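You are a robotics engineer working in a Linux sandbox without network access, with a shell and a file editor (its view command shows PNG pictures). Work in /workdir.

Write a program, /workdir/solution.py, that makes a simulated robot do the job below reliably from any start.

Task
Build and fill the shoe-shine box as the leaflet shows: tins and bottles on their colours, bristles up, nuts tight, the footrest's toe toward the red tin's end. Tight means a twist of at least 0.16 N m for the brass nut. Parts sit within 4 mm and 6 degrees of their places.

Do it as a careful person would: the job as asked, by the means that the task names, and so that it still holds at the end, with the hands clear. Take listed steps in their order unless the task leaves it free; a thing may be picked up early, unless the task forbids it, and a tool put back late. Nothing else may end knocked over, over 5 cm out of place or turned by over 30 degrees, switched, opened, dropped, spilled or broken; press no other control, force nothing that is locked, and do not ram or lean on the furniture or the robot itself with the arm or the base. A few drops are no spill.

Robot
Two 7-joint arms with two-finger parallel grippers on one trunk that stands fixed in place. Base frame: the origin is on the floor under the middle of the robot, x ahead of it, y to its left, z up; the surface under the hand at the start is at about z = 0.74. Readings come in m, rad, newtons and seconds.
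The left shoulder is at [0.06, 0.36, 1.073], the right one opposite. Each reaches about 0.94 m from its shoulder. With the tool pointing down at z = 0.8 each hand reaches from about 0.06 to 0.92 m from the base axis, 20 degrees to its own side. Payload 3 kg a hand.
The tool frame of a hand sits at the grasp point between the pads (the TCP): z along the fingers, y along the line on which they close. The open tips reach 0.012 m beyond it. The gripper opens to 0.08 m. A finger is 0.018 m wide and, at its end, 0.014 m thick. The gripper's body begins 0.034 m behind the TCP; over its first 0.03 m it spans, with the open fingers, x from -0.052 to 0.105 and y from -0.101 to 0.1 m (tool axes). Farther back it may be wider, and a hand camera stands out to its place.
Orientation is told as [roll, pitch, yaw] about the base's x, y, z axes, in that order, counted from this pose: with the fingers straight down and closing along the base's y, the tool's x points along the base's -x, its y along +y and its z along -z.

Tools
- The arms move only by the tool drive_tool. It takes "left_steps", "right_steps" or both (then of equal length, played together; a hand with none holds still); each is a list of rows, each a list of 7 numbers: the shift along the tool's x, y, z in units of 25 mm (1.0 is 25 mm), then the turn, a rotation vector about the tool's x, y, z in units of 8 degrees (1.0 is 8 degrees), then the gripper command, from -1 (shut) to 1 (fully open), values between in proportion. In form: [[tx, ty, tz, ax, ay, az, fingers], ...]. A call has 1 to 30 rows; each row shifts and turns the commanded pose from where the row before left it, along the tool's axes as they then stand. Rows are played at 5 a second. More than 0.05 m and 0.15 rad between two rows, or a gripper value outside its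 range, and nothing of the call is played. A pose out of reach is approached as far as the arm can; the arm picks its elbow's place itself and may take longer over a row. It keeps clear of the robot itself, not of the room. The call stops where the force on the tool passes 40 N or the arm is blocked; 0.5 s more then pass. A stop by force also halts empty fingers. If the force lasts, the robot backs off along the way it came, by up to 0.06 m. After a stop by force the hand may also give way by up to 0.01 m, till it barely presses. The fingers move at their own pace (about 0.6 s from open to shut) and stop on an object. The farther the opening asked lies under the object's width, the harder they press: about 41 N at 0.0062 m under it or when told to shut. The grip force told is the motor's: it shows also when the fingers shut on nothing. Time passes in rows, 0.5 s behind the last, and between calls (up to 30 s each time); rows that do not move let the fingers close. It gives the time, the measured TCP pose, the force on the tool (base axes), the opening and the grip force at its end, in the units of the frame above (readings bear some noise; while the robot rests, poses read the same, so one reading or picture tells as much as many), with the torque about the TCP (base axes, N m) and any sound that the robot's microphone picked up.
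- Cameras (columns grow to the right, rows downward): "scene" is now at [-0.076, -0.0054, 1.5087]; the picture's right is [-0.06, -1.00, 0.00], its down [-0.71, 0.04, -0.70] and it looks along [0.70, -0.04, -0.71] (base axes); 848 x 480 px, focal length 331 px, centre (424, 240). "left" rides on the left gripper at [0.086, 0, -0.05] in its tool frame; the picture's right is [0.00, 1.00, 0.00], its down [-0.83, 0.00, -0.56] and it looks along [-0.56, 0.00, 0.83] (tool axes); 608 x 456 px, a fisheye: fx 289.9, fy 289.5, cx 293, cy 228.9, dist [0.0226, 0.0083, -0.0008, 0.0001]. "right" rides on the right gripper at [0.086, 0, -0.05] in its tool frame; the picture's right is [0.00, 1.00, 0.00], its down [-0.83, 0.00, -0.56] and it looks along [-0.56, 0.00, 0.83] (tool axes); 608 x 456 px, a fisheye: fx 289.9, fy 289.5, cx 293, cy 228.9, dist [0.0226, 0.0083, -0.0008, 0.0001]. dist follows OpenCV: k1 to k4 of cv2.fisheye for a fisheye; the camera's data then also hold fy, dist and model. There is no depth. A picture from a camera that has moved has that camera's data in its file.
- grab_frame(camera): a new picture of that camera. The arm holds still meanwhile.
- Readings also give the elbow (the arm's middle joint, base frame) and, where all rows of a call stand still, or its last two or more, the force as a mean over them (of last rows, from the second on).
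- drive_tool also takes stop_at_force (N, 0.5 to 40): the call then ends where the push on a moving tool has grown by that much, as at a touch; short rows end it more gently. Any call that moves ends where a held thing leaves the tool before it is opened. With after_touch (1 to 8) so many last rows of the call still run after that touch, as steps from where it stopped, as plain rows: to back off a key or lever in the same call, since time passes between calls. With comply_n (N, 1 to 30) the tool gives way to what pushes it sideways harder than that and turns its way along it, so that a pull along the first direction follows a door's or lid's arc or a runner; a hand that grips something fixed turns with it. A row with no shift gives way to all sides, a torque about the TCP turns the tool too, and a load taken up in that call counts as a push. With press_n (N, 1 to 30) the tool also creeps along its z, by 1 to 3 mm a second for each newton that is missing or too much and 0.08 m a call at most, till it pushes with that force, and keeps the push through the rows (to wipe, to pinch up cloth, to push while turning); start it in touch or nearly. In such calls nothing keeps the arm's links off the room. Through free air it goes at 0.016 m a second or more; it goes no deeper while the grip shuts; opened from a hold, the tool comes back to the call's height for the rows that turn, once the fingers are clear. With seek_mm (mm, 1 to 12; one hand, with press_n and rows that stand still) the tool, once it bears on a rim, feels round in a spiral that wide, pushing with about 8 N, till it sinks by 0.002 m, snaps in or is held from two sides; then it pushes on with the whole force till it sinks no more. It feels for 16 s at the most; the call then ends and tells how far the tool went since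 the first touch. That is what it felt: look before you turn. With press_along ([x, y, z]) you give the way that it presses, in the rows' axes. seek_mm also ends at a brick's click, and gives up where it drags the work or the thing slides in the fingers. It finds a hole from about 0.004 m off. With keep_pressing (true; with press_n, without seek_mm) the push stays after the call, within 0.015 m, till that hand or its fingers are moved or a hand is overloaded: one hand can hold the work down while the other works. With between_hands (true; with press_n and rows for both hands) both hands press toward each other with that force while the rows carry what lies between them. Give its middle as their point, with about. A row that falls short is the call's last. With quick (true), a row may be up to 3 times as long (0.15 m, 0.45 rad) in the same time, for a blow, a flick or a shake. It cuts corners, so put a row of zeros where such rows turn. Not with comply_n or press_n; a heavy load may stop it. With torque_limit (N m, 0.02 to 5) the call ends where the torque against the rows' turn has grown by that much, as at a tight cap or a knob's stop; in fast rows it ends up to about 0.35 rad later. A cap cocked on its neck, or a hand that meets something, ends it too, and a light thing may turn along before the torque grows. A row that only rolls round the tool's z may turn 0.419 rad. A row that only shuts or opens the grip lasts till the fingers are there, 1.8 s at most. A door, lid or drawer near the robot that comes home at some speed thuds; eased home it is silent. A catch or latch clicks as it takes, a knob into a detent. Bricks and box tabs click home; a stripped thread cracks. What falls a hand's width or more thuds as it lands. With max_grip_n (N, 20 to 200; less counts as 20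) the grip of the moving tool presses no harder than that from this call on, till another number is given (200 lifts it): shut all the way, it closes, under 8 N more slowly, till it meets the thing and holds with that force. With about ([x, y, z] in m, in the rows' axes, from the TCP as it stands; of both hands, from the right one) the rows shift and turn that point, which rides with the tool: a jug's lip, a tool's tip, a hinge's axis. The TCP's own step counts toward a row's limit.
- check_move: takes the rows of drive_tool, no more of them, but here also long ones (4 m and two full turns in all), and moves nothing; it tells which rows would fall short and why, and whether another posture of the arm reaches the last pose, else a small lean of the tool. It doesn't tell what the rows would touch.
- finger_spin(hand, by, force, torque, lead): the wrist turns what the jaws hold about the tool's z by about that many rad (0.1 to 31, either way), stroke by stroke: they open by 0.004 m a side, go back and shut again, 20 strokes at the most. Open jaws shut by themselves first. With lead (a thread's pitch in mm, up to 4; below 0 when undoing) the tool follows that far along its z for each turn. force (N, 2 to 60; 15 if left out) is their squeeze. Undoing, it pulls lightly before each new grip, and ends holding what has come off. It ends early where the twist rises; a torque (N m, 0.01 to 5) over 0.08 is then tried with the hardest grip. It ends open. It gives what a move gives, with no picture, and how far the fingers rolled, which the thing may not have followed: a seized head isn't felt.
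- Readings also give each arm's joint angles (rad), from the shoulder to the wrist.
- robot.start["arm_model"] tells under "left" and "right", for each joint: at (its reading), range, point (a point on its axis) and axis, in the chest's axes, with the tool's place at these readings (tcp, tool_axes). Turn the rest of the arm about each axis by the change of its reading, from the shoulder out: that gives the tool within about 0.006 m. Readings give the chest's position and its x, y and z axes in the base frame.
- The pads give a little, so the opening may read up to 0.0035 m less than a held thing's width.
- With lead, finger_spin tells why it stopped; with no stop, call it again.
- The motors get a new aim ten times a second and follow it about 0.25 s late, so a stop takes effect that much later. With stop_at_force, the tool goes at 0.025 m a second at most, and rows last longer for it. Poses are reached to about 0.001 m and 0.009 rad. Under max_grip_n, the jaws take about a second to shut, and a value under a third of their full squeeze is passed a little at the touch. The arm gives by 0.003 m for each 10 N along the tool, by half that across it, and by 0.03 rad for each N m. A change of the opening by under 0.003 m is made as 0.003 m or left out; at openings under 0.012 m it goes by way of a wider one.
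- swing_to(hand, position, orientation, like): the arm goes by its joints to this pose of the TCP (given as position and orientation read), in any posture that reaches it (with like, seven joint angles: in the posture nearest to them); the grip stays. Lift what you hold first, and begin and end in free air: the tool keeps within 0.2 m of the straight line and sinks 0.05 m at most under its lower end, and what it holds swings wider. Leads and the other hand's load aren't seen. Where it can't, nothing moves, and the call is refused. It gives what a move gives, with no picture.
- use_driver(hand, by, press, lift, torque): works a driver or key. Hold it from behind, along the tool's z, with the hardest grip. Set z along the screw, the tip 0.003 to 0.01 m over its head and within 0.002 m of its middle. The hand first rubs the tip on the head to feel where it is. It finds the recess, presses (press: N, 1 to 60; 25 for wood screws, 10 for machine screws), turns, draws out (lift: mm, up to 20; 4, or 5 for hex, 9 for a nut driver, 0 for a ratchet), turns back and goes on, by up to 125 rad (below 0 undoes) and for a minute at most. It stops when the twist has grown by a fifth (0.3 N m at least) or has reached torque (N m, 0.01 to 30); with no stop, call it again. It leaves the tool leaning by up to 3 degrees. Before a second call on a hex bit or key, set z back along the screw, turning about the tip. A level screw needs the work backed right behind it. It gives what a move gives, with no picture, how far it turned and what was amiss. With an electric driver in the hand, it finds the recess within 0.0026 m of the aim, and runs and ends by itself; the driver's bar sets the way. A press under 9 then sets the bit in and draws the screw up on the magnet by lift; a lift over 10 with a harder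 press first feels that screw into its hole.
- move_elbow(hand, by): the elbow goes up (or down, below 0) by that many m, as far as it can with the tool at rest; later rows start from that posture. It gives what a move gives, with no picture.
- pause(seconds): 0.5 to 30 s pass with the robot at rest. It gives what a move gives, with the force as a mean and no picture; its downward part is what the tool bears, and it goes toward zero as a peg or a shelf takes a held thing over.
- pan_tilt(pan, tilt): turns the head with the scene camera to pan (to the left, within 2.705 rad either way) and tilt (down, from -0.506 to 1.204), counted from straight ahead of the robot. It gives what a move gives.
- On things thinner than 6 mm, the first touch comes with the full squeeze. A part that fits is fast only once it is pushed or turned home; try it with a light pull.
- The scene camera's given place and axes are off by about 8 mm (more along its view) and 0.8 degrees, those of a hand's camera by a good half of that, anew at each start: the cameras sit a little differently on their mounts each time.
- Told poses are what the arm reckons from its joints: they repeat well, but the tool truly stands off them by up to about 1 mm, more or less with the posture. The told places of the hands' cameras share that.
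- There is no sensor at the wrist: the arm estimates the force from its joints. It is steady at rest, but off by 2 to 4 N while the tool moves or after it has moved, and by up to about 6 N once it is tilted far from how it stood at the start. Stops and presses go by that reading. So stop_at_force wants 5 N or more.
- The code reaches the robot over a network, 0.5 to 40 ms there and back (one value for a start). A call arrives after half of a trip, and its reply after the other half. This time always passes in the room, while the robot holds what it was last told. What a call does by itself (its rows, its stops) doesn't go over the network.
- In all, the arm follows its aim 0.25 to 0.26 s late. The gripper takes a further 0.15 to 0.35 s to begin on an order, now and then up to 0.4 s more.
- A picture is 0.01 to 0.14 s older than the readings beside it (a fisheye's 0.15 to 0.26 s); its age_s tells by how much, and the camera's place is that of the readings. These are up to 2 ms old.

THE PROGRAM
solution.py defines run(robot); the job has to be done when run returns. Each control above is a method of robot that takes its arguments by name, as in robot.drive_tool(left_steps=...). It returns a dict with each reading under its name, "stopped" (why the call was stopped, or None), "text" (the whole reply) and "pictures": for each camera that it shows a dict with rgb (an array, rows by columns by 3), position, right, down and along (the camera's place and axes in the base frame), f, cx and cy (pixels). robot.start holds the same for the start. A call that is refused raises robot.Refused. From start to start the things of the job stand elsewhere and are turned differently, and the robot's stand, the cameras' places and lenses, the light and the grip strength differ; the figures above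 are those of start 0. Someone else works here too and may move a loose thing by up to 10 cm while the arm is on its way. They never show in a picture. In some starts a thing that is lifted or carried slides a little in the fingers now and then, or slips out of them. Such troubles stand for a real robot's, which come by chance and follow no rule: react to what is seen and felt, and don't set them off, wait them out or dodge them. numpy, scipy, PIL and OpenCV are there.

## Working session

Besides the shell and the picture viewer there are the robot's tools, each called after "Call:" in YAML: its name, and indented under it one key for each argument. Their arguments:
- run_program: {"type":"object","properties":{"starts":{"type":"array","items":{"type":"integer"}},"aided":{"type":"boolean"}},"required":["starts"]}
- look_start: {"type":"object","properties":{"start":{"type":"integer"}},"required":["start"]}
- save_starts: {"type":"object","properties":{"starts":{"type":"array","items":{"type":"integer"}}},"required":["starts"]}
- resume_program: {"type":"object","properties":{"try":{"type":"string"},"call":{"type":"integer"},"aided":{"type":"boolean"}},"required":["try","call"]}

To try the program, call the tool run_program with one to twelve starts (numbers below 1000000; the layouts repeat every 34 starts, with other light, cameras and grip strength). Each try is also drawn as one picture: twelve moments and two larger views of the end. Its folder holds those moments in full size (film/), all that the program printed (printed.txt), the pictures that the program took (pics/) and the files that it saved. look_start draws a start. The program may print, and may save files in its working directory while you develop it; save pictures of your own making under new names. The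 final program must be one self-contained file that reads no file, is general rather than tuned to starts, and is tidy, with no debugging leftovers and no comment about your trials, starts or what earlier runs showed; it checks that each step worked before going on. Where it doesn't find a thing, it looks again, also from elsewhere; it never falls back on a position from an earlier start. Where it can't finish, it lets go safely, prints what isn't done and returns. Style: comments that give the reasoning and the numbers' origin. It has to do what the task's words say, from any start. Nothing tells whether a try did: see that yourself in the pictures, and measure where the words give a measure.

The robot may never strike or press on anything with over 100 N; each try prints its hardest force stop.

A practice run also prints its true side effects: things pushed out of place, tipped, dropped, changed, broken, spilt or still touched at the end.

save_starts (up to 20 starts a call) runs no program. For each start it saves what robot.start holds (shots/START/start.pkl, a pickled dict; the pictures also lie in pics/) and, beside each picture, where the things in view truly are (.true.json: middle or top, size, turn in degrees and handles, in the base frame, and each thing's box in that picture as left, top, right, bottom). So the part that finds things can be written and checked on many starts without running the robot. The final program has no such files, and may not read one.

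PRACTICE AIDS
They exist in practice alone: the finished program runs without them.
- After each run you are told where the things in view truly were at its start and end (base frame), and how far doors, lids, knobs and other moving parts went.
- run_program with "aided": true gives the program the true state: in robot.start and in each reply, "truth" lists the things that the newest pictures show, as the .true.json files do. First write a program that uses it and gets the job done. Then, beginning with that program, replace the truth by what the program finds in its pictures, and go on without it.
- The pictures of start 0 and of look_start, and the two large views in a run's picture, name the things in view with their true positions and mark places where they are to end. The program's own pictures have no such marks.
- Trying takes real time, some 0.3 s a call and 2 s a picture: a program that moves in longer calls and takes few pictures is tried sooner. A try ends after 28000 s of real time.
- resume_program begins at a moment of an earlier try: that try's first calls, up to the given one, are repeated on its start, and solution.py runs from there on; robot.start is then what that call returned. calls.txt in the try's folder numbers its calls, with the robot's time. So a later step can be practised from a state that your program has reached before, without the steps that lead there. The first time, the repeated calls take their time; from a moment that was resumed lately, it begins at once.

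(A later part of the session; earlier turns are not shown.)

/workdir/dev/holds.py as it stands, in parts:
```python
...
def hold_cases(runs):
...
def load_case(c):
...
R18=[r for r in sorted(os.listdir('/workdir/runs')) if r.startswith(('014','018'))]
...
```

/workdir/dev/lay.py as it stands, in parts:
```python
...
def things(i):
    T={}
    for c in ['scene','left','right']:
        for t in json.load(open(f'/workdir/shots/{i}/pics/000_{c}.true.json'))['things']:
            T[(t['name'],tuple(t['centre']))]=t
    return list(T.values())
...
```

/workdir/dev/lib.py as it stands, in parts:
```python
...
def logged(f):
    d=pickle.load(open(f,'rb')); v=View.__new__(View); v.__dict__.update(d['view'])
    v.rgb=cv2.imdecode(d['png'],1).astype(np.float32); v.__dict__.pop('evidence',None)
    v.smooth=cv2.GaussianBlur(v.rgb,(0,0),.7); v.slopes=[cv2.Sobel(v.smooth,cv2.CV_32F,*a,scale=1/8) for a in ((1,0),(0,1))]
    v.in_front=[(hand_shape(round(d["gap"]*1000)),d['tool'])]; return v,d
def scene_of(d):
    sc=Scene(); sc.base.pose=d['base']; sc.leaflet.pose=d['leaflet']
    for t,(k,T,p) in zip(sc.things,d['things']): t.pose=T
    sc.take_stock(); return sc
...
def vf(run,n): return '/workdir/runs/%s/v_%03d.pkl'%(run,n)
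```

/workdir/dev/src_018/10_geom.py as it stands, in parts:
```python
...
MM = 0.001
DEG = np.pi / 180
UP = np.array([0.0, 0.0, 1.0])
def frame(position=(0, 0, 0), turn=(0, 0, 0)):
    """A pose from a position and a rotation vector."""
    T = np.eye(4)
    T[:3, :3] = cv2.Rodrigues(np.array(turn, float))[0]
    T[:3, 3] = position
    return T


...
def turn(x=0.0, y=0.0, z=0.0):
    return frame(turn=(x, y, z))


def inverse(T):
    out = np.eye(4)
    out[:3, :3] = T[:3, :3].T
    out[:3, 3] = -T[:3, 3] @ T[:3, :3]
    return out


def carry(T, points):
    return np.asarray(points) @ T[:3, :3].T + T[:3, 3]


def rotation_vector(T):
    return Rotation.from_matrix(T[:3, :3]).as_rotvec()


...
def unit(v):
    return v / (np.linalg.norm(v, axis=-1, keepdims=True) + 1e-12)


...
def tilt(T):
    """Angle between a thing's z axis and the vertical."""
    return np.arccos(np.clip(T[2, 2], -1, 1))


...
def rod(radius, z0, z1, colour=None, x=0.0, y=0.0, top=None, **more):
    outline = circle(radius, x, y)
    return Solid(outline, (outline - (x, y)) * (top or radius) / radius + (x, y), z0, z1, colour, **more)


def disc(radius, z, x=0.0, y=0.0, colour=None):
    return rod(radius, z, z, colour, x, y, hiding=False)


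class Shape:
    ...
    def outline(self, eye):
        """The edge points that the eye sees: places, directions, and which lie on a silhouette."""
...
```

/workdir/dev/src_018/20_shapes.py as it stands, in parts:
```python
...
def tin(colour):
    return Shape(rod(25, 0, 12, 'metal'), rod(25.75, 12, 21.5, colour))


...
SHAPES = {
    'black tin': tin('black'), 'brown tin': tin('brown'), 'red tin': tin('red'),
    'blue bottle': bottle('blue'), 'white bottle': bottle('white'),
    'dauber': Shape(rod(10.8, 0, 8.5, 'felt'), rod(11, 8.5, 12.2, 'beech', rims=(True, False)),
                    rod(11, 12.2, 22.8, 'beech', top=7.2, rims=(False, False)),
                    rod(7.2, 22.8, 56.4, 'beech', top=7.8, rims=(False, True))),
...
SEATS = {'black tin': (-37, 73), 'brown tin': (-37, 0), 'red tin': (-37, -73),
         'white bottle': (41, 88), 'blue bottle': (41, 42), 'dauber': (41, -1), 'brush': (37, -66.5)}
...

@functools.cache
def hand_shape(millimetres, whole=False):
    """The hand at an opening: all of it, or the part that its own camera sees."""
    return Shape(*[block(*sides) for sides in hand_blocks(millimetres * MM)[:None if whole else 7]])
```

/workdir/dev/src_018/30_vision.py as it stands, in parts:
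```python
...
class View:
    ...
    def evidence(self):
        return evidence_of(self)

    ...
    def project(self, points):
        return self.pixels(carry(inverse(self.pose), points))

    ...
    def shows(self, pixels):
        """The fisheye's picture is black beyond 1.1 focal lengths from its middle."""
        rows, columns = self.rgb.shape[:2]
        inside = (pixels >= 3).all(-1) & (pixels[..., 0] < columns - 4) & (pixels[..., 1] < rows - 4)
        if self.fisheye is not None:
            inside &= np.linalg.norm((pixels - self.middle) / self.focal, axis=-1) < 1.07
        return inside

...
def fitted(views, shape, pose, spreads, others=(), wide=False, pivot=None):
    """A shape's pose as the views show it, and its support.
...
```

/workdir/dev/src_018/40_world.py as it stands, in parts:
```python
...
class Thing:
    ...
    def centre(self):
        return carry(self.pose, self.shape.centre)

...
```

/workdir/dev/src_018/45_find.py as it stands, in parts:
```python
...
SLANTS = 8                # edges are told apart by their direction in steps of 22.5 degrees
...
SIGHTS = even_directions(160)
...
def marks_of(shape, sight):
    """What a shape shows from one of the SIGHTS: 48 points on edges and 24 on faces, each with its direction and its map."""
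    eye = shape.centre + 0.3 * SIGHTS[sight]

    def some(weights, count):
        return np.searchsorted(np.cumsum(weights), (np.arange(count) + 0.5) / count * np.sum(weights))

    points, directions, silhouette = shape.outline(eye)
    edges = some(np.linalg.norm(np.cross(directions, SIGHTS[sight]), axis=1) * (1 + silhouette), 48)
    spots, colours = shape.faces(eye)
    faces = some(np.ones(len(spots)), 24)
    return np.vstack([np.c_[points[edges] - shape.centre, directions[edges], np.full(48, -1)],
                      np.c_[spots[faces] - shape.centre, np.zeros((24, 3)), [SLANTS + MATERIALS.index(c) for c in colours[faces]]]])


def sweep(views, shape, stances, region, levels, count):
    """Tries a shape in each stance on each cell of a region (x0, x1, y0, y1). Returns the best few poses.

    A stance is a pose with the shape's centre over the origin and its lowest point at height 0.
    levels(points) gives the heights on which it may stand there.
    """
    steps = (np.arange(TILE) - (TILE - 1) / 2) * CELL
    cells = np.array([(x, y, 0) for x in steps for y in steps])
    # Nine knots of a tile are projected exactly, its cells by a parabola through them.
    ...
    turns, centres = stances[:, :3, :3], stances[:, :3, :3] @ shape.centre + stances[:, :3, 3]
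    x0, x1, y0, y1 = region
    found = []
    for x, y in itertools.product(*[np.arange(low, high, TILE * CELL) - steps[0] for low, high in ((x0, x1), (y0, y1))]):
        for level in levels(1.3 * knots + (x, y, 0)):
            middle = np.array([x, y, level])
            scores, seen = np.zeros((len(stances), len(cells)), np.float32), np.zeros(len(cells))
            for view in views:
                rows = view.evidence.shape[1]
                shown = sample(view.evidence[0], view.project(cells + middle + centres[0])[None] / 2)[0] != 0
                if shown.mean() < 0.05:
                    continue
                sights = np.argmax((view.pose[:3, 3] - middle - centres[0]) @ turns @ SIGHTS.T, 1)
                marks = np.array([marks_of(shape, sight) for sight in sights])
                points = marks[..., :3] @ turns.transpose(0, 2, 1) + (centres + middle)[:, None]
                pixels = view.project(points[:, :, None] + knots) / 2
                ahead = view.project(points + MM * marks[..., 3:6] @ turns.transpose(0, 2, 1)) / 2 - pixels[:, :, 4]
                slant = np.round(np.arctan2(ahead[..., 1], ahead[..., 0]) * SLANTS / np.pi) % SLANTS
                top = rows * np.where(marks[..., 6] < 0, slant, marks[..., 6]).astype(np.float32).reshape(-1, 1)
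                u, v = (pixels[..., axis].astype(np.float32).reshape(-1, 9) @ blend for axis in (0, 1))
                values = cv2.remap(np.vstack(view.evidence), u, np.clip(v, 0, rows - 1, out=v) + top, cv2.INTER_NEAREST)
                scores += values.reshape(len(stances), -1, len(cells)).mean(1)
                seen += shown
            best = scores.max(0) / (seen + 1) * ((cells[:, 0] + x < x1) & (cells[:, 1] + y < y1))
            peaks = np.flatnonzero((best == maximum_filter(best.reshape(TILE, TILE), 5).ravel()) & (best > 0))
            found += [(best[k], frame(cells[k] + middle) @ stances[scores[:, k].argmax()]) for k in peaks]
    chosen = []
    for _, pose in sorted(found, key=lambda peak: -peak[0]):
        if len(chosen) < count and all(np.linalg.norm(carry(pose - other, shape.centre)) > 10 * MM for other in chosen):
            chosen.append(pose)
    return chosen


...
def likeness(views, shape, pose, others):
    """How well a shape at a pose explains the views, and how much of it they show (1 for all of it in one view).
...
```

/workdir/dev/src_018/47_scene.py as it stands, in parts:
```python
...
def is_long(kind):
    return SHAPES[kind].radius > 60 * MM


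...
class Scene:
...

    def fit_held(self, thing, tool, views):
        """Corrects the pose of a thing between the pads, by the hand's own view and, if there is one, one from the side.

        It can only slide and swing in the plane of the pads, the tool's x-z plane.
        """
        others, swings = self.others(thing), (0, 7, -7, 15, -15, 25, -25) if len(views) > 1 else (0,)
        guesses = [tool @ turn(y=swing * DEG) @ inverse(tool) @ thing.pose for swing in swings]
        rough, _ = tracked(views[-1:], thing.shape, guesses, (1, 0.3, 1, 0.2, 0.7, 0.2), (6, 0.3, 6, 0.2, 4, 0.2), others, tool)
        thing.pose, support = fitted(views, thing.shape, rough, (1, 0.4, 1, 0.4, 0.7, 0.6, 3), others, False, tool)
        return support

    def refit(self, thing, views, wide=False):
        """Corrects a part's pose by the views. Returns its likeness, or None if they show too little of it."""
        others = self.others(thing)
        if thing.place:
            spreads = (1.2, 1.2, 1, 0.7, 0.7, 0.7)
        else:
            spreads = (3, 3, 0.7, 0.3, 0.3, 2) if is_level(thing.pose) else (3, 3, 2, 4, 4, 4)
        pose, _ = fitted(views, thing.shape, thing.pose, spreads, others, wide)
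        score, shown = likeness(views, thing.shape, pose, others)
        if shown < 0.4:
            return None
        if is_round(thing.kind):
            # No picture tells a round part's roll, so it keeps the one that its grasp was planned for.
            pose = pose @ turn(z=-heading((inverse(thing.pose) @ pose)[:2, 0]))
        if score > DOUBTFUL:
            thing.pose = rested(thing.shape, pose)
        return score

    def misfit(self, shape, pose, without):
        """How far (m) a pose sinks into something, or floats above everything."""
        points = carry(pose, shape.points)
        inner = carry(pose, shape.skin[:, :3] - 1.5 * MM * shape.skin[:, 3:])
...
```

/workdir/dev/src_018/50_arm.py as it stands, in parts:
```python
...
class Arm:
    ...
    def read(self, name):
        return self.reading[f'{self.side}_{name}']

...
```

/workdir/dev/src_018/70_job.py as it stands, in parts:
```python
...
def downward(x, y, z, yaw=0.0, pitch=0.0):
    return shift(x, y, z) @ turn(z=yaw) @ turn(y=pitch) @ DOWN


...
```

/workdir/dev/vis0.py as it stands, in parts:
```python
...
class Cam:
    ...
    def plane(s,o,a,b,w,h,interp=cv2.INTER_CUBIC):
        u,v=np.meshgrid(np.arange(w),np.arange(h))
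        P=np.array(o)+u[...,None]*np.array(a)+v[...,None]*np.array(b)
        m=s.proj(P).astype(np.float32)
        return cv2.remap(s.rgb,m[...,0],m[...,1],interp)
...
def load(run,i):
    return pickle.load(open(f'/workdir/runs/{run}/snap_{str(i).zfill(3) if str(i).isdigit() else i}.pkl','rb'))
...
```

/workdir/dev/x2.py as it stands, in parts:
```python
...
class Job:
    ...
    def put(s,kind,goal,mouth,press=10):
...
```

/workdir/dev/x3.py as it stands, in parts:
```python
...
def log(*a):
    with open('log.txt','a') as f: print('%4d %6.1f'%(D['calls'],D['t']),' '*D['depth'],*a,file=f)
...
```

```bash
cd /workdir/dev; python3 - <<'E'
import re
def sub(f,a,b,n=1):
    s=open(f).read(); assert s.count(a)>=1,(f,a); open(f,'w').write(s.replace(a,b) if n==0 else s.replace(a,b,n))
sub('src/20_shapes.py',"rod(25.75, 12, 21.5, colour))","rod(25.75, 12, 21.5, colour), disc(20.5, 22.3))")
sub('src/45_find.py','''@functools.cache
def marks_of(shape, sight):
    """What a shape shows from one of the SIGHTS: 48 points on edges and 24 on faces, each with its direction and its map."""
    eye = shape.centre + 0.3 * SIGHTS[sight]

    def some''','''def marks_from(shape, eye):
    """What a shape shows to an eye: 48 points on edges and 24 on faces, each with its direction and its map."""

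    def some''')
sub('src/45_find.py','''    edges = some(np.linalg.norm(np.cross(directions, SIGHTS[sight]), axis=1) * (1 + silhouette), 48)
    spots, colours = shape.faces(eye)
    faces = some(np.ones(len(spots)), 24)
''','''    edges = some(np.linalg.norm(np.cross(directions, unit(eye - points)), axis=1) * (1 + silhouette), 48)
    spots, colours = shape.faces(eye)
    faces = some(np.ones(len(spots)), 24)
''')
sub('src/45_find.py','''def sweep(views''','''@functools.cache
def marks_of(shape, sight):
    return marks_from(shape, shape.centre + 0.3 * SIGHTS[sight])


def evidence_at(view, marks, pixels, directions):
    """The evidence for marks at many pixels each (last axis but one), where their edges run in these directions."""
    rows = view.evidence.shape[1]
    slant = np.round(np.arctan2(directions[..., 1], directions[..., 0]) * SLANTS / np.pi) % SLANTS
    top = rows * np.where(marks[..., 6] < 0, slant, marks[..., 6]).astype(np.float32).reshape(-1, 1)
    u, v = pixels
    return cv2.remap(np.vstack(view.evidence), u, np.clip(v, 0, rows - 1, out=v) + top, cv2.INTER_NEAREST)


def shifted_scores(views, shape, pose, shifts):
    """How well a shape matches the views at a pose moved by each of many small shifts."""
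    scores = np.zeros(len(shifts))
    for view in views:
        marks = marks_from(shape, carry(inverse(pose), view.pose[:3, 3]))
        points = carry(pose, marks[:, :3] + shape.centre)
        ahead = view.project(points + MM * marks[:, 3:6] @ pose[:3, :3].T) - view.project(points)
        pixels = np.moveaxis(view.project(points[:, None] + shifts) / 2, -1, 0).astype(np.float32)
        scores += evidence_at(view, marks, np.ascontiguousarray(pixels), ahead).mean(0)
    return scores / len(views)


def sweep(views''')
sub('src/45_find.py','''                slant = np.round(np.arctan2(ahead[..., 1], ahead[..., 0]) * SLANTS / np.pi) % SLANTS
                top = rows * np.where(marks[..., 6] < 0, slant, marks[..., 6]).astype(np.float32).reshape(-1, 1)
                u, v = (pixels[..., axis].astype(np.float32).reshape(-1, 9) @ blend for axis in (0, 1))
                values = cv2.remap(np.vstack(view.evidence), u, np.clip(v, 0, rows - 1, out=v) + top, cv2.INTER_NEAREST)
                scores += values.reshape(len(stances), -1, len(cells)).mean(1)
''','''                pixels = [pixels[..., axis].astype(np.float32).reshape(-1, 9) @ blend for axis in (0, 1)]
                scores += evidence_at(view, marks, pixels, ahead).reshape(len(stances), -1, len(cells)).mean(1)
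''')
sub('src/45_find.py','''                rows = view.evidence.shape[1]
                shown''','''                shown''')
E
cat > t38.py <<'E'
from holds import *
import sys
def new_fit(sc,thing,tool,views,verbose=False):
    others,shape=sc.others(thing),thing.shape
    slides=np.array([(x,0,z) for x in range(-14,15) for z in range(-14,19)])*MM@tool[:3,:3].T
    slides=slides[(np.linalg.norm(slides+5*MM*UP,axis=1)<12*MM)]
    step=np.clip(1.5*MM/shape.radius,1.2*DEG,4*DEG)
    found=[]
    for swing in np.arange(-round(30*DEG/step),round(30*DEG/step)+1)*step:
        pose=tool@turn(y=swing)@inverse(tool)@thing.pose
        s=shifted_scores(views,shape,pose,slides)
        for k in np.argsort(-s)[:12]: found.append((s[k]-0.1*abs(swing),frame(slides[k])@pose))
    chosen=[thing.pose]
    for _,pose in sorted(found,key=lambda f:-f[0]):
        if len(chosen)<5 and all(np.linalg.norm(carry(pose-o,shape.corners),axis=1).max()>3*MM for o in chosen): chosen.append(pose)
    res=[]
    for k,g in enumerate(chosen):
        p,sup=fitted(views,shape,g,(1.2,0.4,1.2,0.4,1,0.6,3) ,others,False,tool)
        res.append((likeness(views,shape,p,others)[0],sup,p))
    return res
if __name__=='__main__':
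    C=[c for c in hold_cases(R18) if c['first']]; part=int(sys.argv[1]); rng=np.random.default_rng(part); out=[]
    for c in C[part::2]:
        sc,th,tool,views,q,t=load_case(c); P0=th.pose
        sc.fit_held(th,tool,views); ref=th.pose
        for trial in range(2):
            th.pose=P0
            if trial:
                g=tool[2,:3]*(1,0,1)*rng.uniform(3,12)*MM+rng.normal(size=3)*(1,0,1)*MM
                th.pose=tool@frame(g,(0,rng.uniform(-6,6)*DEG,0))@inverse(tool)@P0
            t0=time.time(); res=new_fit(sc,th,tool,views)
            out.append(dict(c=c,trial=trial,ref=ref,start=th.pose,res=res,q=q,t=t,dt=time.time()-t0))
    pickle.dump(out,open('h%d.pkl'%part,'wb'))
E
export OMP_NUM_THREADS=1 OPENBLAS_NUM_THREADS=1; time (python3 t38.py 0 & python3 t38.py 1; wait)
cat > t39.py <<'E'
from holds import *
O=sum([pickle.load(open('h%d.pkl'%k,'rb')) for k in (0,1)],[])
print('dt',np.mean([o['dt'] for o in O]),max(o['dt'] for o in O))
for name,f in (('like',lambda r:r[0]),('sup',lambda r:r[1]),('both',lambda r:(r[0]+r[1])/2)):
  for bonus in (0,.02,.04):
    bad=[0,0]
    for o in O:
        S=SHAPES[o['c']['kind']]
        k=int(np.argmax([f(r)+bonus*(i==0) for i,r in enumerate(o['res'])])); p=o['res'][k][2]
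        e=np.linalg.norm(carry(p-o['ref'],S.corners),axis=1).max()*1000
        if e>2.2:
            bad[o['trial']]+=1
            if name=='both' and bonus==.02: print('  ',o['c']['run'],o['c']['call'],o['c']['kind'],len(o['c']['ns']),o['trial'],'e%.1f'%e,'true err',(carry(p,S.centre)-o['q'])*1000 if o['q'] is not None else '','ref',(carry(o['ref'],S.centre)-o['q'])*1000 if o['q'] is not None else '','tilt %.0f/%s'%(tilt(p)/DEG,o['t'] and o['t'].get('tilt')),k,np.round([f(r) for r in o['res']],2))
    print(name,bonus,bad)
E
python3 t39.py
```

```text
Traceback (most recent call last):
  File "/workdir/dev/t38.py", line 31, in <module>
    t0=time.time(); res=new_fit(sc,th,tool,views)
                        ~~~~~~~^^^^^^^^^^^^^^^^^^
  File "/workdir/dev/t38.py", line 11, in new_fit
    s=shifted_scores(views,shape,pose,slides)
  File "/workdir/dev/src/45_find.py", line 86, in shifted_scores
    marks = marks_from(shape, carry(inverse(pose), view.pose[:3, 3]))
  File "/workdir/dev/src/45_find.py", line 64, in marks_from
    return np.vstack([np.c_[points[edges] - shape.centre, directions[edges], np.full(48, -1)],
                            ~~~~~~^^^^^^^
IndexError: index 0 is out of bounds for axis 0 with size 0
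Traceback (most recent call last):
  File "/workdir/dev/t38.py", line 31, in <module>
    t0=time.time(); res=new_fit(sc,th,tool,views)
                        ~~~~~~~^^^^^^^^^^^^^^^^^^
  File "/workdir/dev/t38.py", line 11, in new_fit
    s=shifted_scores(views,shape,pose,slides)
  File "/workdir/dev/src/45_find.py", line 86, in shifted_scores
    marks = marks_from(shape, carry(inverse(pose), view.pose[:3, 3]))
  File "/workdir/dev/src/45_find.py", line 64, in marks_from
    return np.vstack([np.c_[points[edges] - shape.centre, directions[edges], np.full(48, -1)],
                            ~~~~~~^^^^^^^
IndexError: index 0 is out of bounds for axis 0 with size 0

real	0m30.575s
user	0m44.928s
sys	0m0.354s
Traceback (most recent call last):
  File "/workdir/dev/t39.py", line 2, in <module>
    O=sum([pickle.load(open('h%d.pkl'%k,'rb')) for k in (0,1)],[])
                       ~~~~^^^^^^^^^^^^^^^^^^
FileNotFoundError: [Errno 2] No such file or directory: 'h0.pkl'
```

```bash
cd /workdir/dev; python3 - <<'E'
def sub(f,a,b,n=1):
    s=open(f).read(); assert s.count(a)>=1,(f,a); open(f,'w').write(s.replace(a,b,n))
sub('src/45_find.py','''    points, directions, silhouette = shape.outline(eye)
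    edges = some(np.linalg.norm(np.cross(directions, unit(eye - points)), axis=1) * (1 + silhouette), 48)
    spots, colours = shape.faces(eye)
    faces = some(np.ones(len(spots)), 24)
''','''    points, directions, silhouette = shape.outline(eye)
    spots, colours = shape.faces(eye)
    if not (len(points) and len(spots)):
        return None
    edges = some(np.linalg.norm(np.cross(directions, unit(eye - points)), axis=1) * (1 + silhouette), 48)
    faces = some(np.ones(len(spots)), 24)
''')
sub('src/45_find.py','''        points = carry(pose, marks[:, :3] + shape.centre)
''','''        if marks is None:
            continue
        points = carry(pose, marks[:, :3] + shape.centre)
''')
E
export OMP_NUM_THREADS=1 OPENBLAS_NUM_THREADS=1; time (python3 t38.py 0 & python3 t38.py 1; wait); python3 t39.py
```

```text
dt 0.6094334868236362 1.0731992721557617
like 0 [28, 29]
like 0.02 [22, 28]
like 0.04 [16, 27]
sup 0 [23, 30]
sup 0.02 [13, 30]
sup 0.04 [10, 30]
both 0 [26, 31]
   014_start40 168 dauber 2 1 e3.8 true err [-0.055 -2.629  0.189] ref [ 0.5   -0.993 -0.925] tilt 3/1 4 [0.08 0.27 0.26 0.26 0.28]
   014_start46 175 dauber 2 0 e2.5 true err [ 0.167  0.499 -2.276] ref [ 0.165 -0.087 -1.035] tilt 3/0 2 [0.31 0.31 0.35 0.32 0.32]
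   014_start46 175 dauber 2 1 e3.6 true err [ 0.455  1.534 -0.671] ref [ 0.165 -0.087 -1.035] tilt 4/0 4 [0.11 0.29 0.33 0.32 0.35]
   014_start46 245 white bottle 2 1 e7.2 true err [-0.859 -0.053  3.319] ref [-0.585  0.456 -0.392] tilt 96/91 0 [0.26 0.19 0.15 0.21 0.24]
   014_start46 510 nut 2 1 e2.4 true err [ 1.69   0.316 -2.85 ] ref [-0.254 -0.218 -1.702] tilt 0/0 2 [0.04 0.44 0.44 0.35 0.3 ]
   014_start49 138 brush 1 0 e13.2 true err [  0.158  -3.89  -14.298] ref [ 0.069 -0.202 -1.599] tilt 0/3 1 [0.33 0.43 0.35 0.37 0.35]
   014_start49 138 brush 1 1 e30.7 true err [ -0.397  -4.546 -15.799] ref [ 0.069 -0.202 -1.599] tilt 22/3 2 [0.05 0.37 0.38 0.33 0.31]
   014_start49 245 white bottle 2 0 e3.5 true err [-1.225 -0.973 -0.212] ref [-0.58   0.128 -1.26 ] tilt 4/0 3 [0.49 0.37 0.5  0.52 0.42]
   014_start49 245 white bottle 2 1 e2.7 true err [-0.915 -0.648 -0.506] ref [-0.58   0.128 -1.26 ] tilt 3/0 1 [0.34 0.52 0.51 0.42 0.46]
   014_start61 260 white bottle 2 0 e6.6 true err [0.412 1.749 2.156] ref [0.023 0.498 0.266] tilt 96/91 4 [0.49 0.34 0.51 0.41 0.52]
   014_start61 336 white bottle 2 0 e5.1 true err [ 0.543  0.477 -0.451] ref [-0.808 -0.627  1.384] tilt 4/3 1 [0.36 0.48 0.47 0.37 0.39]
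   014_start61 336 white bottle 2 1 e4.5 true err [ 0.497  0.436 -0.477] ref [-0.808 -0.627  1.384] tilt 3/3 1 [0.28 0.49 0.42 0.42 0.48]
   018_start36 259 dauber 2 1 e5.1 true err [-1.058 -0.246 -0.856] ref [ 0.648  0.337 -0.486] tilt 7/0 4 [0.22 0.43 0.43 0.42 0.43]
   018_start41 143 brush 2 1 e3.2 true err [-0.409 -0.291 -0.225] ref [-0.278 -0.502  1.186] tilt 2/0 4 [0.15 0.22 0.24 0.31 0.34]
   018_start41 333 side board 2 1 e3.5 true err [ 0.246 -0.249 -1.859] ref [ 0.09  -0.014 -0.49 ] tilt 0/0 3 [0.34 0.53 0.49 0.53 0.52]
   018_start44 181 dauber 2 1 e4.7 true err [ 0.004 -3.389 -0.265] ref [ 0.502 -1.288 -0.737] tilt 5/0 2 [0.23 0.4  0.42 0.38 0.37]
   018_start44 251 white bottle 2 0 e2.4 true err [-0.411 -1.679 -0.055] ref [-0.685 -0.956 -0.595] tilt 92/90 2 [0.5  0.49 0.53 0.35 0.45]
   018_start44 251 white bottle 2 1 e2.6 true err [-0.391 -1.683  0.08 ] ref [-0.685 -0.956 -0.595] tilt 92/90 2 [0.42 0.5  0.53 0.49 0.41]
   018_start50 549 nut 2 0 e3.0 true err [ 0.071 -0.425 -1.03 ] ref [-0.035 -2.88   0.602] tilt 0/0 1 [0.4  0.47 0.35 0.37 0.31]
   018_start50 549 nut 2 1 e3.1 true err [ 0.088 -0.782 -0.946] ref [-0.035 -2.88   0.602] tilt 2/0 1 [0.07 0.45 0.45 0.38 0.42]
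   018_start62 129 black tin 2 0 e14.3 true err [ 0.38  -0.267  0.009] ref [ 0.222 -2.47   5.896] tilt 17/17 1 [0.24 0.43 0.43 0.33 0.32]
   018_start62 129 black tin 2 1 e12.4 true err [ 0.187 -0.95   0.337] ref [ 0.222 -2.47   5.896] tilt 15/17 1 [0.12 0.44 0.31 0.33 0.25]
   018_start62 254 white bottle 2 0 e2.8 true err [-1.213 -2.152 -0.262] ref [-0.372 -1.76  -0.968] tilt 3/1 2 [0.4  0.41 0.42 0.31 0.4 ]
   018_start62 254 white bottle 2 1 e2.3 true err [-0.525 -1.253 -2.214] ref [-0.372 -1.76  -0.968] tilt 2/1 1 [0.3  0.4  0.4  0.37 0.35]
   018_start64 164 brown tin 2 0 e10.1 true err [ 0.581 -0.097 -1.259] ref [-2.232 -2.42   7.735] tilt 1/1 3 [0.07 0.33 0.28 0.4  0.33]
   018_start64 164 brown tin 2 1 e7.4 true err [-1.589 -1.669  0.79 ] ref [-2.232 -2.42   7.735] tilt 1/1 1 [0.03 0.32 0.31 0.16 0.28]
   018_start64 373 dauber 2 0 e2.6 true err [-1.292 -0.492 -1.614] ref [ 1.137 -0.458 -0.857] tilt 93/94 1 [0.53 0.56 0.46 0.34 0.36]
   018_start64 522 white bottle 2 0 e11.2 true err [-0.54  -0.376 -0.448] ref [-0.711 -2.305 10.318] tilt 1/0 1 [0.34 0.48 0.42 0.4  0.35]
   018_start64 522 white bottle 2 1 e9.1 true err [-1.427 -3.877  2.421] ref [-0.711 -2.305 10.318] tilt 3/0 1 [0.2  0.34 0.34 0.28 0.34]
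   014_start40 546 footrest 2 1 e5.0 true err [-1.936 -0.756 -1.768] ref [ 1.022 -0.131 -0.262] tilt 3/1 2 [0.17 0.48 0.49 0.48 0.48]
   014_start46 285 white bottle 2 1 e2.6 true err [ 0.636  0.422 -1.598] ref [-0.119  1.212 -1.473] tilt 2/1 2 [0.37 0.4  0.46 0.45 0.42]
   014_start61 363 white bottle 2 0 e3.1 true err [-2.29  -0.623 -0.521] ref [-1.868  0.363 -1.258] tilt 4/1 4 [0.5  0.5  0.47 0.49 0.53]
   014_start61 363 white bottle 2 1 e3.1 true err [-2.286 -0.632 -0.511] ref [-1.868  0.363 -1.258] tilt 3/1 2 [0.35 0.51 0.53 0.47 0.48]
   018_start36 230 dauber 2 1 e3.7 true err [-0.559  1.293 -1.62 ] ref [-0.155  0.27  -1.675] tilt 5/3 1 [0.13 0.38 0.36 0.34 0.32]
   018_start41 183 dauber 2 0 e2.4 true err [-0.75  -0.887  0.341] ref [-0.473 -0.587 -0.581] tilt 91/92 3 [0.38 0.34 0.36 0.46 0.42]
   018_start41 183 dauber 2 1 e2.4 true err [-0.778 -0.92   0.421] ref [-0.473 -0.587 -0.581] tilt 91/92 2 [0.03 0.38 0.46 0.28 0.44]
   018_start41 531 nut 2 0 e4.1 true err [-0.859 -0.34  -1.12 ] ref [-2.41  -1.115  2.466] tilt 1/1 1 [0.13 0.49 0.39 0.36 0.39]
   018_start41 531 nut 2 1 e5.2 true err [-0.236 -0.203 -1.437] ref [-2.41  -1.115  2.466] tilt 2/1 1 [0.12 0.49 0.33 0.37 0.38]
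   018_start44 214 blue bottle 2 1 e2.4 true err [-1.758 -1.672  0.435] ref [-0.857 -1.276 -0.48 ] tilt 3/0 2 [0.33 0.38 0.43 0.3  0.39]
   018_start50 508 nut 2 0 e2.7 true err [-0.281 -0.814 -1.075] ref [-2.505 -0.718  0.434] tilt 0/0 1 [0.44 0.48 0.39 0.4  0.38]
   018_start50 508 nut 2 1 e2.9 true err [-0.61  -0.735 -0.996] ref [-2.505 -0.718  0.434] tilt 2/0 2 [0.04 0.42 0.46 0.4  0.42]
   018_start50 604 footrest 2 1 e2.3 true err [-1.845 -0.05  -1.862] ref [-0.98   0.106 -0.62 ] tilt 3/0 3 [0.4  0.55 0.53 0.56 0.54]
   018_start54 144 brush 2 0 e4.1 true err [-0.518 -0.925 -2.27 ] ref [-0.824  0.098 -0.074] tilt 3/0 3 [0.32 0.38 0.36 0.4  0.31]
   018_start54 144 brush 2 1 e4.5 true err [-0.544 -0.696 -2.14 ] ref [-0.824  0.098 -0.074] tilt 4/0 1 [0.19 0.41 0.38 0.37 0.3 ]
   018_start62 170 brush 2 1 e10.3 true err [ 1.329 -3.417 -4.968] ref [ 0.347 -1.287  0.656] tilt 6/0 3 [0.18 0.25 0.24 0.29 0.27]
   018_start64 91 brown tin 2 0 e7.8 true err [ 0.685  0.384 -1.104] ref [ 0.033 -1.394  6.041] tilt 2/0 1 [0.01 0.31 0.27 0.27 0.31]
   018_start64 91 brown tin 2 1 e7.9 true err [ 0.708  0.436 -1.079] ref [ 0.033 -1.394  6.041] tilt 2/0 1 [0.09 0.31 0.28 0.3  0.27]
both 0.02 [18, 29]
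both 0.04 [10, 29]
real	3m4.969s
user	6m5.621s
sys	0m0.770s
```

```bash
cd /workdir/dev; cat > t38.py <<'E'
from holds import *
import sys
def new_fit(sc,thing,tool,views,verbose=False):
    others,shape=sc.others(thing),thing.shape
    slides=np.array([(x,0,z) for x in range(-16,17) for z in range(-16,17)])*MM@tool[:3,:3].T
    slides=slides[(np.linalg.norm(slides+5*MM*UP,axis=1)<11.5*MM)]
    step=np.clip(1.5*MM/shape.radius,1.2*DEG,4*DEG)
    found=[]
    for swing in np.arange(-round(30*DEG/step),round(30*DEG/step)+1)*step:
        pose=tool@turn(y=swing)@inverse(tool)@thing.pose
        s=shifted_scores(views,shape,pose,slides)-np.linalg.norm(slides*(1,1,.3),axis=1)*3
        for k in np.argsort(-s)[:30]: found.append((s[k]-min(abs(swing)/DEG*.005,.04),swing,frame(slides[k])@pose))
    chosen=[thing.pose]
    for lim,sel in ((4,lambda f:f[1]==0),(7,lambda f:True)):
      for f in sorted(filter(sel,found),key=lambda f:-f[0]):
        pose=f[2]
        if len(chosen)<lim and all(np.linalg.norm(carry(pose-o,shape.corners),axis=1).max()>2.5*MM for o in chosen): chosen.append(pose)
    res=[]
    for k,g in enumerate(chosen):
        p,sup=fitted(views,shape,g,(1.2,0.4,1.2,0.4,.7,0.6,3) ,others,False,tool)
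        res.append((likeness(views,shape,p,others)[0],sup,p))
    return res
if __name__=='__main__':
    C=[c for c in hold_cases(R18) if c['first']]; part=int(sys.argv[1]); rng=np.random.default_rng(part); out=[]
    for c in C[part::2]:
        sc,th,tool,views,q,t=load_case(c); P0=th.pose
        sc.fit_held(th,tool,views); ref=th.pose
        for trial in range(2):
            th.pose=P0
            if trial:
                if np.linalg.norm(c['before'])>3.5 or c['support']<.15: continue
                g=tool[2,:3]*(1,0,1)*rng.uniform(3,12)*MM+rng.normal(size=3)*(1,0,1)*MM*.7
                th.pose=tool@frame(g,(0,rng.uniform(-1,1)*(6 if is_long(th.kind) else 1.5)*DEG,0))@inverse(tool)@P0
            t0=time.time(); res=new_fit(sc,th,tool,views)
            out.append(dict(c=c,trial=trial,ref=ref,start=th.pose,tool=tool,res=res,q=q,t=t,dt=time.time()-t0))
    pickle.dump(out,open('h%d.pkl'%part,'wb'))
E
export OMP_NUM_THREADS=1 OPENBLAS_NUM_THREADS=1; time (python3 t38.py 0 & python3 t38.py 1; wait)
cat > t39.py <<'E'
from holds import *
O=[o for o in sum([pickle.load(open('h%d.pkl'%k,'rb')) for k in (0,1)],[]) if o['q'] is not None]
print('dt',np.mean([o['dt'] for o in O]),max(o['dt'] for o in O),len(O))
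def err(o,p):
    S=SHAPES[o['c']['kind']]; e=(carry(p,S.centre)-o['q'])*1000-(0,-.3,-.7); a=abs(tilt(p)/DEG-o['t'].get('tilt',0))
    return e,a
def pick(o,w,ps,cap,pl,pd):
    M=[]
    for r in o['res']:
        d=inverse(o['tool'])@r[2]@inverse(o['start'])@o['tool']; s=o['tool'][:3,:3]@d[:3,3]*1000
        M.append(w*r[0]+(1-w)*r[1]-min(ps*abs(rotation_vector(d)[1])/DEG,cap)-pl*np.linalg.norm(s*(1,1,pd)))
    return int(np.argmax(M)),M
E0=[err(o,o['ref']) for o in O if o['trial']==0]; print('old',sum(np.linalg.norm(e)>2.2 or a>3 for e,a in E0),np.median([np.linalg.norm(e) for e,a in E0]))
R=[]
for par in itertools.product((0,.3,.6,1),(.01,.02),(.06,.1),(.005,.01,.02),(.2,.5)):
    bad=[0,0]; es=[[],[]]
    for o in O:
        e,a=err(o,o['res'][pick(o,*par)[0]][2]); bad[o['trial']]+=np.linalg.norm(e)>2.2 or a>3; es[o['trial']].append(min(np.linalg.norm(e),5)**2+min(a/2,5)**2)
    R.append((np.mean(es[0])*2+np.mean(es[1]),par,bad))
R.sort(key=lambda r:r[0])
for r in R[:6]+R[-1:]: print(r)
par=R[0][1]
for o in O:
    k,M=pick(o,*par); e,a=err(o,o['res'][k][2])
    if np.linalg.norm(e)>2.2 or a>3: print('  ',o['c']['run'],o['c']['call'],o['c']['kind'],len(o['c']['ns']),o['trial'],e.round(1),'a%.1f'%a,'old',err(o,o['ref'])[0].round(1),k,np.round(M,2))
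E
python3 t39.py
```

```text
dt 0.7191810934774338 1.1941723823547363 372
old 11 0.9333733053855906
(np.float64(4.263731013544843), (0.6, 0.01, 0.06, 0.02, 0.5), [np.int64(4), np.int64(7)])
(np.float64(4.3296567404815445), (0.6, 0.02, 0.06, 0.02, 0.2), [np.int64(5), np.int64(7)])
(np.float64(4.331770429446407), (0.6, 0.01, 0.06, 0.02, 0.2), [np.int64(5), np.int64(6)])
(np.float64(4.331770429446407), (0.6, 0.01, 0.1, 0.02, 0.2), [np.int64(5), np.int64(6)])
(np.float64(4.335774872041378), (0.3, 0.01, 0.06, 0.02, 0.5), [np.int64(3), np.int64(9)])
(np.float64(4.360881668880136), (0.6, 0.02, 0.1, 0.02, 0.2), [np.int64(5), np.int64(8)])
(np.float64(6.094057204991433), (0, 0.02, 0.1, 0.02, 0.5), [np.int64(5), np.int64(16)])
   014_start49 138 brush 1 1 [-0.7 -0.9 -5.1] a1.1 old [ 0.1  0.1 -0.9] 2 [0.11 0.2  0.27 0.21 0.18 0.22 0.15]
   018_start36 174 brush 2 0 [-0.6 -1.   0.3] a3.6 old [-0.6 -1.6  0.8] 1 [0.29 0.29 0.12 0.28 0.21 0.28 0.19]
   018_start44 251 white bottle 2 1 [-0.4 -1.4  0.9] a3.1 old [-0.7 -0.7  0.1] 6 [0.14 0.39 0.39 0.4  0.38 0.23 0.42]
   018_start62 254 white bottle 2 1 [-1.3 -2.   0.4] a1.0 old [-0.4 -1.5 -0.3] 2 [0.33 0.33 0.36 0.28 0.31 0.29 0.31]
   018_start36 286 blue bottle 2 1 [-0.9 -0.4 12.7] a1.8 old [-0.4 -0.2 -0.6] 2 [0.31 0.32 0.34 0.3  0.3  0.29 0.28]
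   018_start44 152 brush 2 0 [-0.4 -1.4  2.1] a0.6 old [-0.5 -1.7  0.9] 3 [0.23 0.21 0.21 0.26 0.22 0.15 0.23]
   018_start44 152 brush 2 1 [-0.6 -1.2  1.9] a0.5 old [-0.5 -1.7  0.9] 1 [0.15 0.27 0.18 0.07 0.04 0.11 0.13]
   018_start54 144 brush 2 0 [-0.6 -0.6 -1.5] a3.5 old [-0.8  0.4  0.6] 6 [0.3  0.28 0.29 0.08 0.27 0.24 0.34]
   018_start54 207 dauber 2 0 [-2.3  0.7  0.7] a2.1 old [-2.2  0.7  0.6] 0 [0.44 0.18 0.4  0.38 0.4  0.19 0.38]
   018_start54 207 dauber 2 1 [-2.4  0.7  1. ] a1.9 old [-2.2  0.7  0.6] 1 [0.33 0.42 0.38 0.22 0.39 0.36 0.37]
   018_start62 170 brush 2 1 [0.7 0.7 2.9] a0.5 old [ 0.3 -1.   1.4] 3 [0.13 0.17 0.08 0.22 0.06 0.14 0.2 ]
real	3m24.609s
user	6m43.510s
sys	0m0.743s
```

```bash
cd /workdir/dev; diff -rq src src_018; sed -n 50,125p src/45_find.py
```

```text
Files src/20_shapes.py and src_018/20_shapes.py differ
Files src/45_find.py and src_018/45_find.py differ

SIGHTS = even_directions(160)


def marks_from(shape, eye):
    """What a shape shows to an eye: 48 points on edges and 24 on faces, each with its direction and its map."""

    def some(weights, count):
        return np.searchsorted(np.cumsum(weights), (np.arange(count) + 0.5) / count * np.sum(weights))

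    points, directions, silhouette = shape.outline(eye)
    spots, colours = shape.faces(eye)
    if not (len(points) and len(spots)):
        return None
    edges = some(np.linalg.norm(np.cross(directions, unit(eye - points)), axis=1) * (1 + silhouette), 48)
    faces = some(np.ones(len(spots)), 24)
    return np.vstack([np.c_[points[edges] - shape.centre, directions[edges], np.full(48, -1)],
                      np.c_[spots[faces] - shape.centre, np.zeros((24, 3)), [SLANTS + MATERIALS.index(c) for c in colours[faces]]]])


@functools.cache
def marks_of(shape, sight):
    return marks_from(shape, shape.centre + 0.3 * SIGHTS[sight])


def evidence_at(view, marks, pixels, directions):
    """The evidence for marks at many pixels each (last axis but one), where their edges run in these directions."""
    rows = view.evidence.shape[1]
    slant = np.round(np.arctan2(directions[..., 1], directions[..., 0]) * SLANTS / np.pi) % SLANTS
    top = rows * np.where(marks[..., 6] < 0, slant, marks[..., 6]).astype(np.float32).reshape(-1, 1)
    u, v = pixels
    return cv2.remap(np.vstack(view.evidence), u, np.clip(v, 0, rows - 1, out=v) + top, cv2.INTER_NEAREST)


def shifted_scores(views, shape, pose, shifts):
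    """How well a shape matches the views at a pose moved by each of many small shifts."""
    scores = np.zeros(len(shifts))
    for view in views:
        marks = marks_from(shape, carry(inverse(pose), view.pose[:3, 3]))
        if marks is None:
            continue
        points = carry(pose, marks[:, :3] + shape.centre)
        ahead = view.project(points + MM * marks[:, 3:6] @ pose[:3, :3].T) - view.project(points)
        pixels = np.moveaxis(view.project(points[:, None] + shifts) / 2, -1, 0).astype(np.float32)
        scores += evidence_at(view, marks, np.ascontiguousarray(pixels), ahead).mean(0)
    return scores / len(views)


def sweep(views, shape, stances, region, levels, count):
    """Tries a shape in each stance on each cell of a region (x0, x1, y0, y1). Returns the best few poses.

    A stance is a pose with the shape's centre over the origin and its lowest point at height 0.
    levels(points) gives the heights on which it may stand there.
    """
    steps = (np.arange(TILE) - (TILE - 1) / 2) * CELL
    cells = np.array([(x, y, 0) for x in steps for y in steps])
    # Nine knots of a tile are projected exactly, its cells by a parabola through them.
    knots = np.array([(x, y, 0) for x in (-1, 0, 1) for y in (-1, 0, 1)]) * steps[-1]
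    t = steps / steps[-1]
    blend = np.kron(*[np.array([t * (t - 1) / 2, 1 - t * t, t * (t + 1) / 2], np.float32)] * 2)
    turns, centres = stances[:, :3, :3], stances[:, :3, :3] @ shape.centre + stances[:, :3, 3]
    x0, x1, y0, y1 = region
    found = []
    for x, y in itertools.product(*[np.arange(low, high, TILE * CELL) - steps[0] for low, high in ((x0, x1), (y0, y1))]):
        for level in levels(1.3 * knots + (x, y, 0)):
            middle = np.array([x, y, level])
            scores, seen = np.zeros((len(stances), len(cells)), np.float32), np.zeros(len(cells))
            for view in views:
                shown = sample(view.evidence[0], view.project(cells + middle + centres[0])[None] / 2)[0] != 0
                if shown.mean() < 0.05:
                    continue
                sights = np.argmax((view.pose[:3, 3] - middle - centres[0]) @ turns @ SIGHTS.T, 1)
                marks = np.array([marks_of(shape, sight) for sight in sights])
                points = marks[..., :3] @ turns.transpose(0, 2, 1) + (centres + middle)[:, None]
                pixels = view.project(points[:, :, None] + knots) / 2
                ahead = view.project(points + MM * marks[..., 3:6] @ turns.transpose(0, 2, 1)) / 2 - pixels[:, :, 4]
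```

```bash
cd /workdir/dev; python3 - <<'E'
def sub(f,a,b,n=1):
    s=open(f).read(); assert s.count(a)>=1,(f,a); open(f,'w').write(s.replace(a,b,n))
s=open('src/47_scene.py').read()
a=s.index('    def fit_held('); b=s.index('    def refit(')
s=s[:a]+'''    def fit_held(self, thing, tool, views):
        """Corrects the pose of a thing between the pads, by the hand's own view and, if there is one, one from the side.

        It can only slide and swing in the plane of the pads, the tool's x-z plane. Returns how well it then shows.
        """
        others, shape, start = self.others(thing), thing.shape, thing.pose

        def rarity(slide, swing):
            # As a rule it has stayed put. If not, it has mostly slid downward.
            return 0.02 * np.linalg.norm(slide * (1, 1, 0.3), axis=-1) / MM + min(0.01 * abs(swing) / DEG, 0.06)

        slides = np.array([(x, 0, z) for x in range(-16, 17) for z in range(-16, 17)]) * MM @ tool[:3, :3].T
        slides = slides[np.linalg.norm(slides + 5 * MM * UP, axis=1) < 11.5 * MM]
        # From one swing to the next, the thing's far end moves by about 1.5 mm.
        count = round(30 * DEG / np.clip(1.5 * MM / shape.radius, 1.2 * DEG, 4 * DEG))
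        rough = []
        for swing in np.arange(-count, count + 1) * 30 * DEG / count:
            pose = tool @ turn(y=swing) @ inverse(tool) @ start
            scores = shifted_scores(views, shape, pose, slides) - 0.2 * rarity(slides, 3 * swing)
            rough += [(scores[k], swing, frame(slides[k]) @ pose) for k in np.argsort(-scores)[:30]]
        rough.sort(key=lambda guess: -guess[0])
        guesses = distinct(shape, [start] + [pose for _, swing, pose in rough if swing == 0], 4, 2.5 * MM)
        guesses = distinct(shape, guesses + [pose for _, _, pose in rough], 7, 2.5 * MM)
        found = []
        for guess in guesses:
            pose, support = fitted(views, shape, guess, (1.2, 0.4, 1.2, 0.4, 0.7, 0.6, 3), others, False, tool)
            change, score = inverse(tool) @ pose @ inverse(start) @ tool, 0.6 * likeness(views, shape, pose, others)[0] + 0.4 * support
            found.append((score - rarity(tool[:3, :3] @ change[:3, 3], rotation_vector(change)[1]), score, pose))
        _, score, thing.pose = max(found, key=lambda entry: entry[0])
        return score

'''+s[b:]
open('src/47_scene.py','w').write(s)
sub('src/45_find.py','''    chosen = []
    for _, pose in sorted(found, key=lambda peak: -peak[0]):
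        if len(chosen) < count and all(np.linalg.norm(carry(pose - other, shape.centre)) > 10 * MM for other in chosen):
            chosen.append(pose)
    return chosen
''','''    return distinct(shape.centre[None], [pose for _, pose in sorted(found, key=lambda peak: -peak[0])], count, 10 * MM)


def distinct(points, poses, count, distance):
    """The first count of the poses that each put one of a thing's points this far from where the earlier ones do."""
    chosen = []
    for pose in poses:
        if len(chosen) < count and all(np.linalg.norm(carry(pose - other, points), axis=1).max() > distance for other in chosen):
            chosen.append(pose)
    return chosen
''')
s=open('src/47_scene.py').read().replace('distinct(shape, ','distinct(shape.corners, '); open('src/47_scene.py','w').write(s)
E
cat > t40.py <<'E'
from holds import *
import sys,collections
res=[]
for run in R18[int(sys.argv[1])::2]:
    L=open('/workdir/runs/%s/log.txt'%run).read().split('\n')
    N=len(glob.glob('/workdir/runs/%s/v_*.pkl'%run))
    for n in range(40,N+1):
        v,d=logged(vf(run,n)); sc=scene_of(d)
        if d['load'] is not None: sc.things[d['load']].place=None
        for t,(k,T,p) in zip(sc.things,d['things']):
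            if p and t.kind in SEATS and 'tin' not in t.kind:
                s,sh=likeness([v],t.shape,t.pose,sc.others(t))
                if sh>.3: res.append((run,n,t.kind,s,sh,not(run=='018_start64' and n>=110 and t.kind=='blue bottle')))
pickle.dump(res,open('p%s.pkl'%sys.argv[1],'wb'))
E
export OMP_NUM_THREADS=1 OPENBLAS_NUM_THREADS=1; time (python3 t40.py 0 & python3 t40.py 1; wait); python3 - <<'E'
import pickle,numpy as np
np.set_printoptions(precision=2,suppress=True,linewidth=200)
R=sum([pickle.load(open('/workdir/dev/p%d.pkl'%k,'rb')) for k in (0,1)],[])
for kind in ('blue bottle','white bottle','dauber','brush'):
    for lo,hi in ((.3,.6),(.6,2)):
        s=[r[3] for r in R if r[2]==kind and r[5] and lo<r[4]<=hi]; print(kind,lo,len(s),np.percentile(s,[0,1,5,20,50,90]))
print([(r[1],round(r[3],2),round(r[4],1)) for r in R if not r[5]])
E
```

```text
blue bottle 0.3 87 [0.02 0.07 0.12 0.25 0.38 0.58]
blue bottle 0.6 453 [0.06 0.09 0.22 0.36 0.48 0.61]
white bottle 0.3 105 [0.14 0.18 0.23 0.39 0.54 0.67]
white bottle 0.6 341 [0.2  0.25 0.36 0.47 0.57 0.68]
dauber 0.3 125 [-0.1  -0.05  0.07  0.21  0.37  0.61]
dauber 0.6 531 [-0.16 -0.07  0.11  0.35  0.5   0.64]
brush 0.3 116 [0.06 0.06 0.13 0.23 0.35 0.55]
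brush 0.6 576 [0.03 0.09 0.15 0.24 0.34 0.53]
[(114, np.float64(-0.01), np.float64(1.0)), (116, np.float64(-0.11), np.float64(1.0)), (117, np.float64(-0.05), np.float64(0.4)), (120, np.float64(-0.09), np.float64(0.5)), (122, np.float64(-0.17), np.float64(0.8)), (124, np.float64(-0.14), np.float64(0.9)), (127, np.float64(-0.14), np.float64(1.0)), (129, np.float64(-0.13), np.float64(1.0)), (131, np.float64(-0.11), np.float64(1.0)), (133, np.float64(-0.12), np.float64(1.0)), (134, np.float64(-0.14), np.float64(1.0)), (135, np.float64(-0.16), np.float64(1.0)), (136, np.float64(-0.14), np.float64(1.0)), (137, np.float64(-0.1), np.float64(1.0)), (138, np.float64(-0.13), np.float64(1.0)), (140, np.float64(-0.04), np.float64(1.0)), (142, np.float64(-0.07), np.float64(1.0)), (144, np.float64(-0.04), np.float64(1.0)), (145, np.float64(0.26), np.float64(0.6)), (147, np.float64(-0.03), np.float64(1.0)), (148, np.float64(-0.0), np.float64(0.8)), (149, np.float64(-0.08), np.float64(1.0)), (150, np.float64(0.01), np.float64(0.8)), (151, np.float64(0.03), np.float64(1.0)), (152, np.float64(-0.01), np.float64(0.8)), (155, np.float64(-0.17), np.float64(0.9)), (157, np.float64(-0.15), np.float64(0.9)), (158, np.float64(0.08), np.float64(1.0)), (159, np.float64(-0.19), np.float64(0.8)), (162, np.float64(0.02), np.float64(1.0)), (164, np.float64(0.02), np.float64(1.0)), (167, np.float64(-0.1), np.float64(0.3)), (169, np.float64(-0.06), np.float64(0.3)), (172, np.float64(0.16), np.float64(0.4)), (174, np.float64(0.16), np.float64(0.4)), (176, np.float64(0.18), np.float64(0.4)), (177, np.float64(0.07), np.float64(1.0)), (178, np.float64(0.29), np.float64(0.5)), (179, np.float64(-0.01), np.float64(0.8))]
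real	2m19.287s
user	3m50.236s
sys	0m3.789s
```

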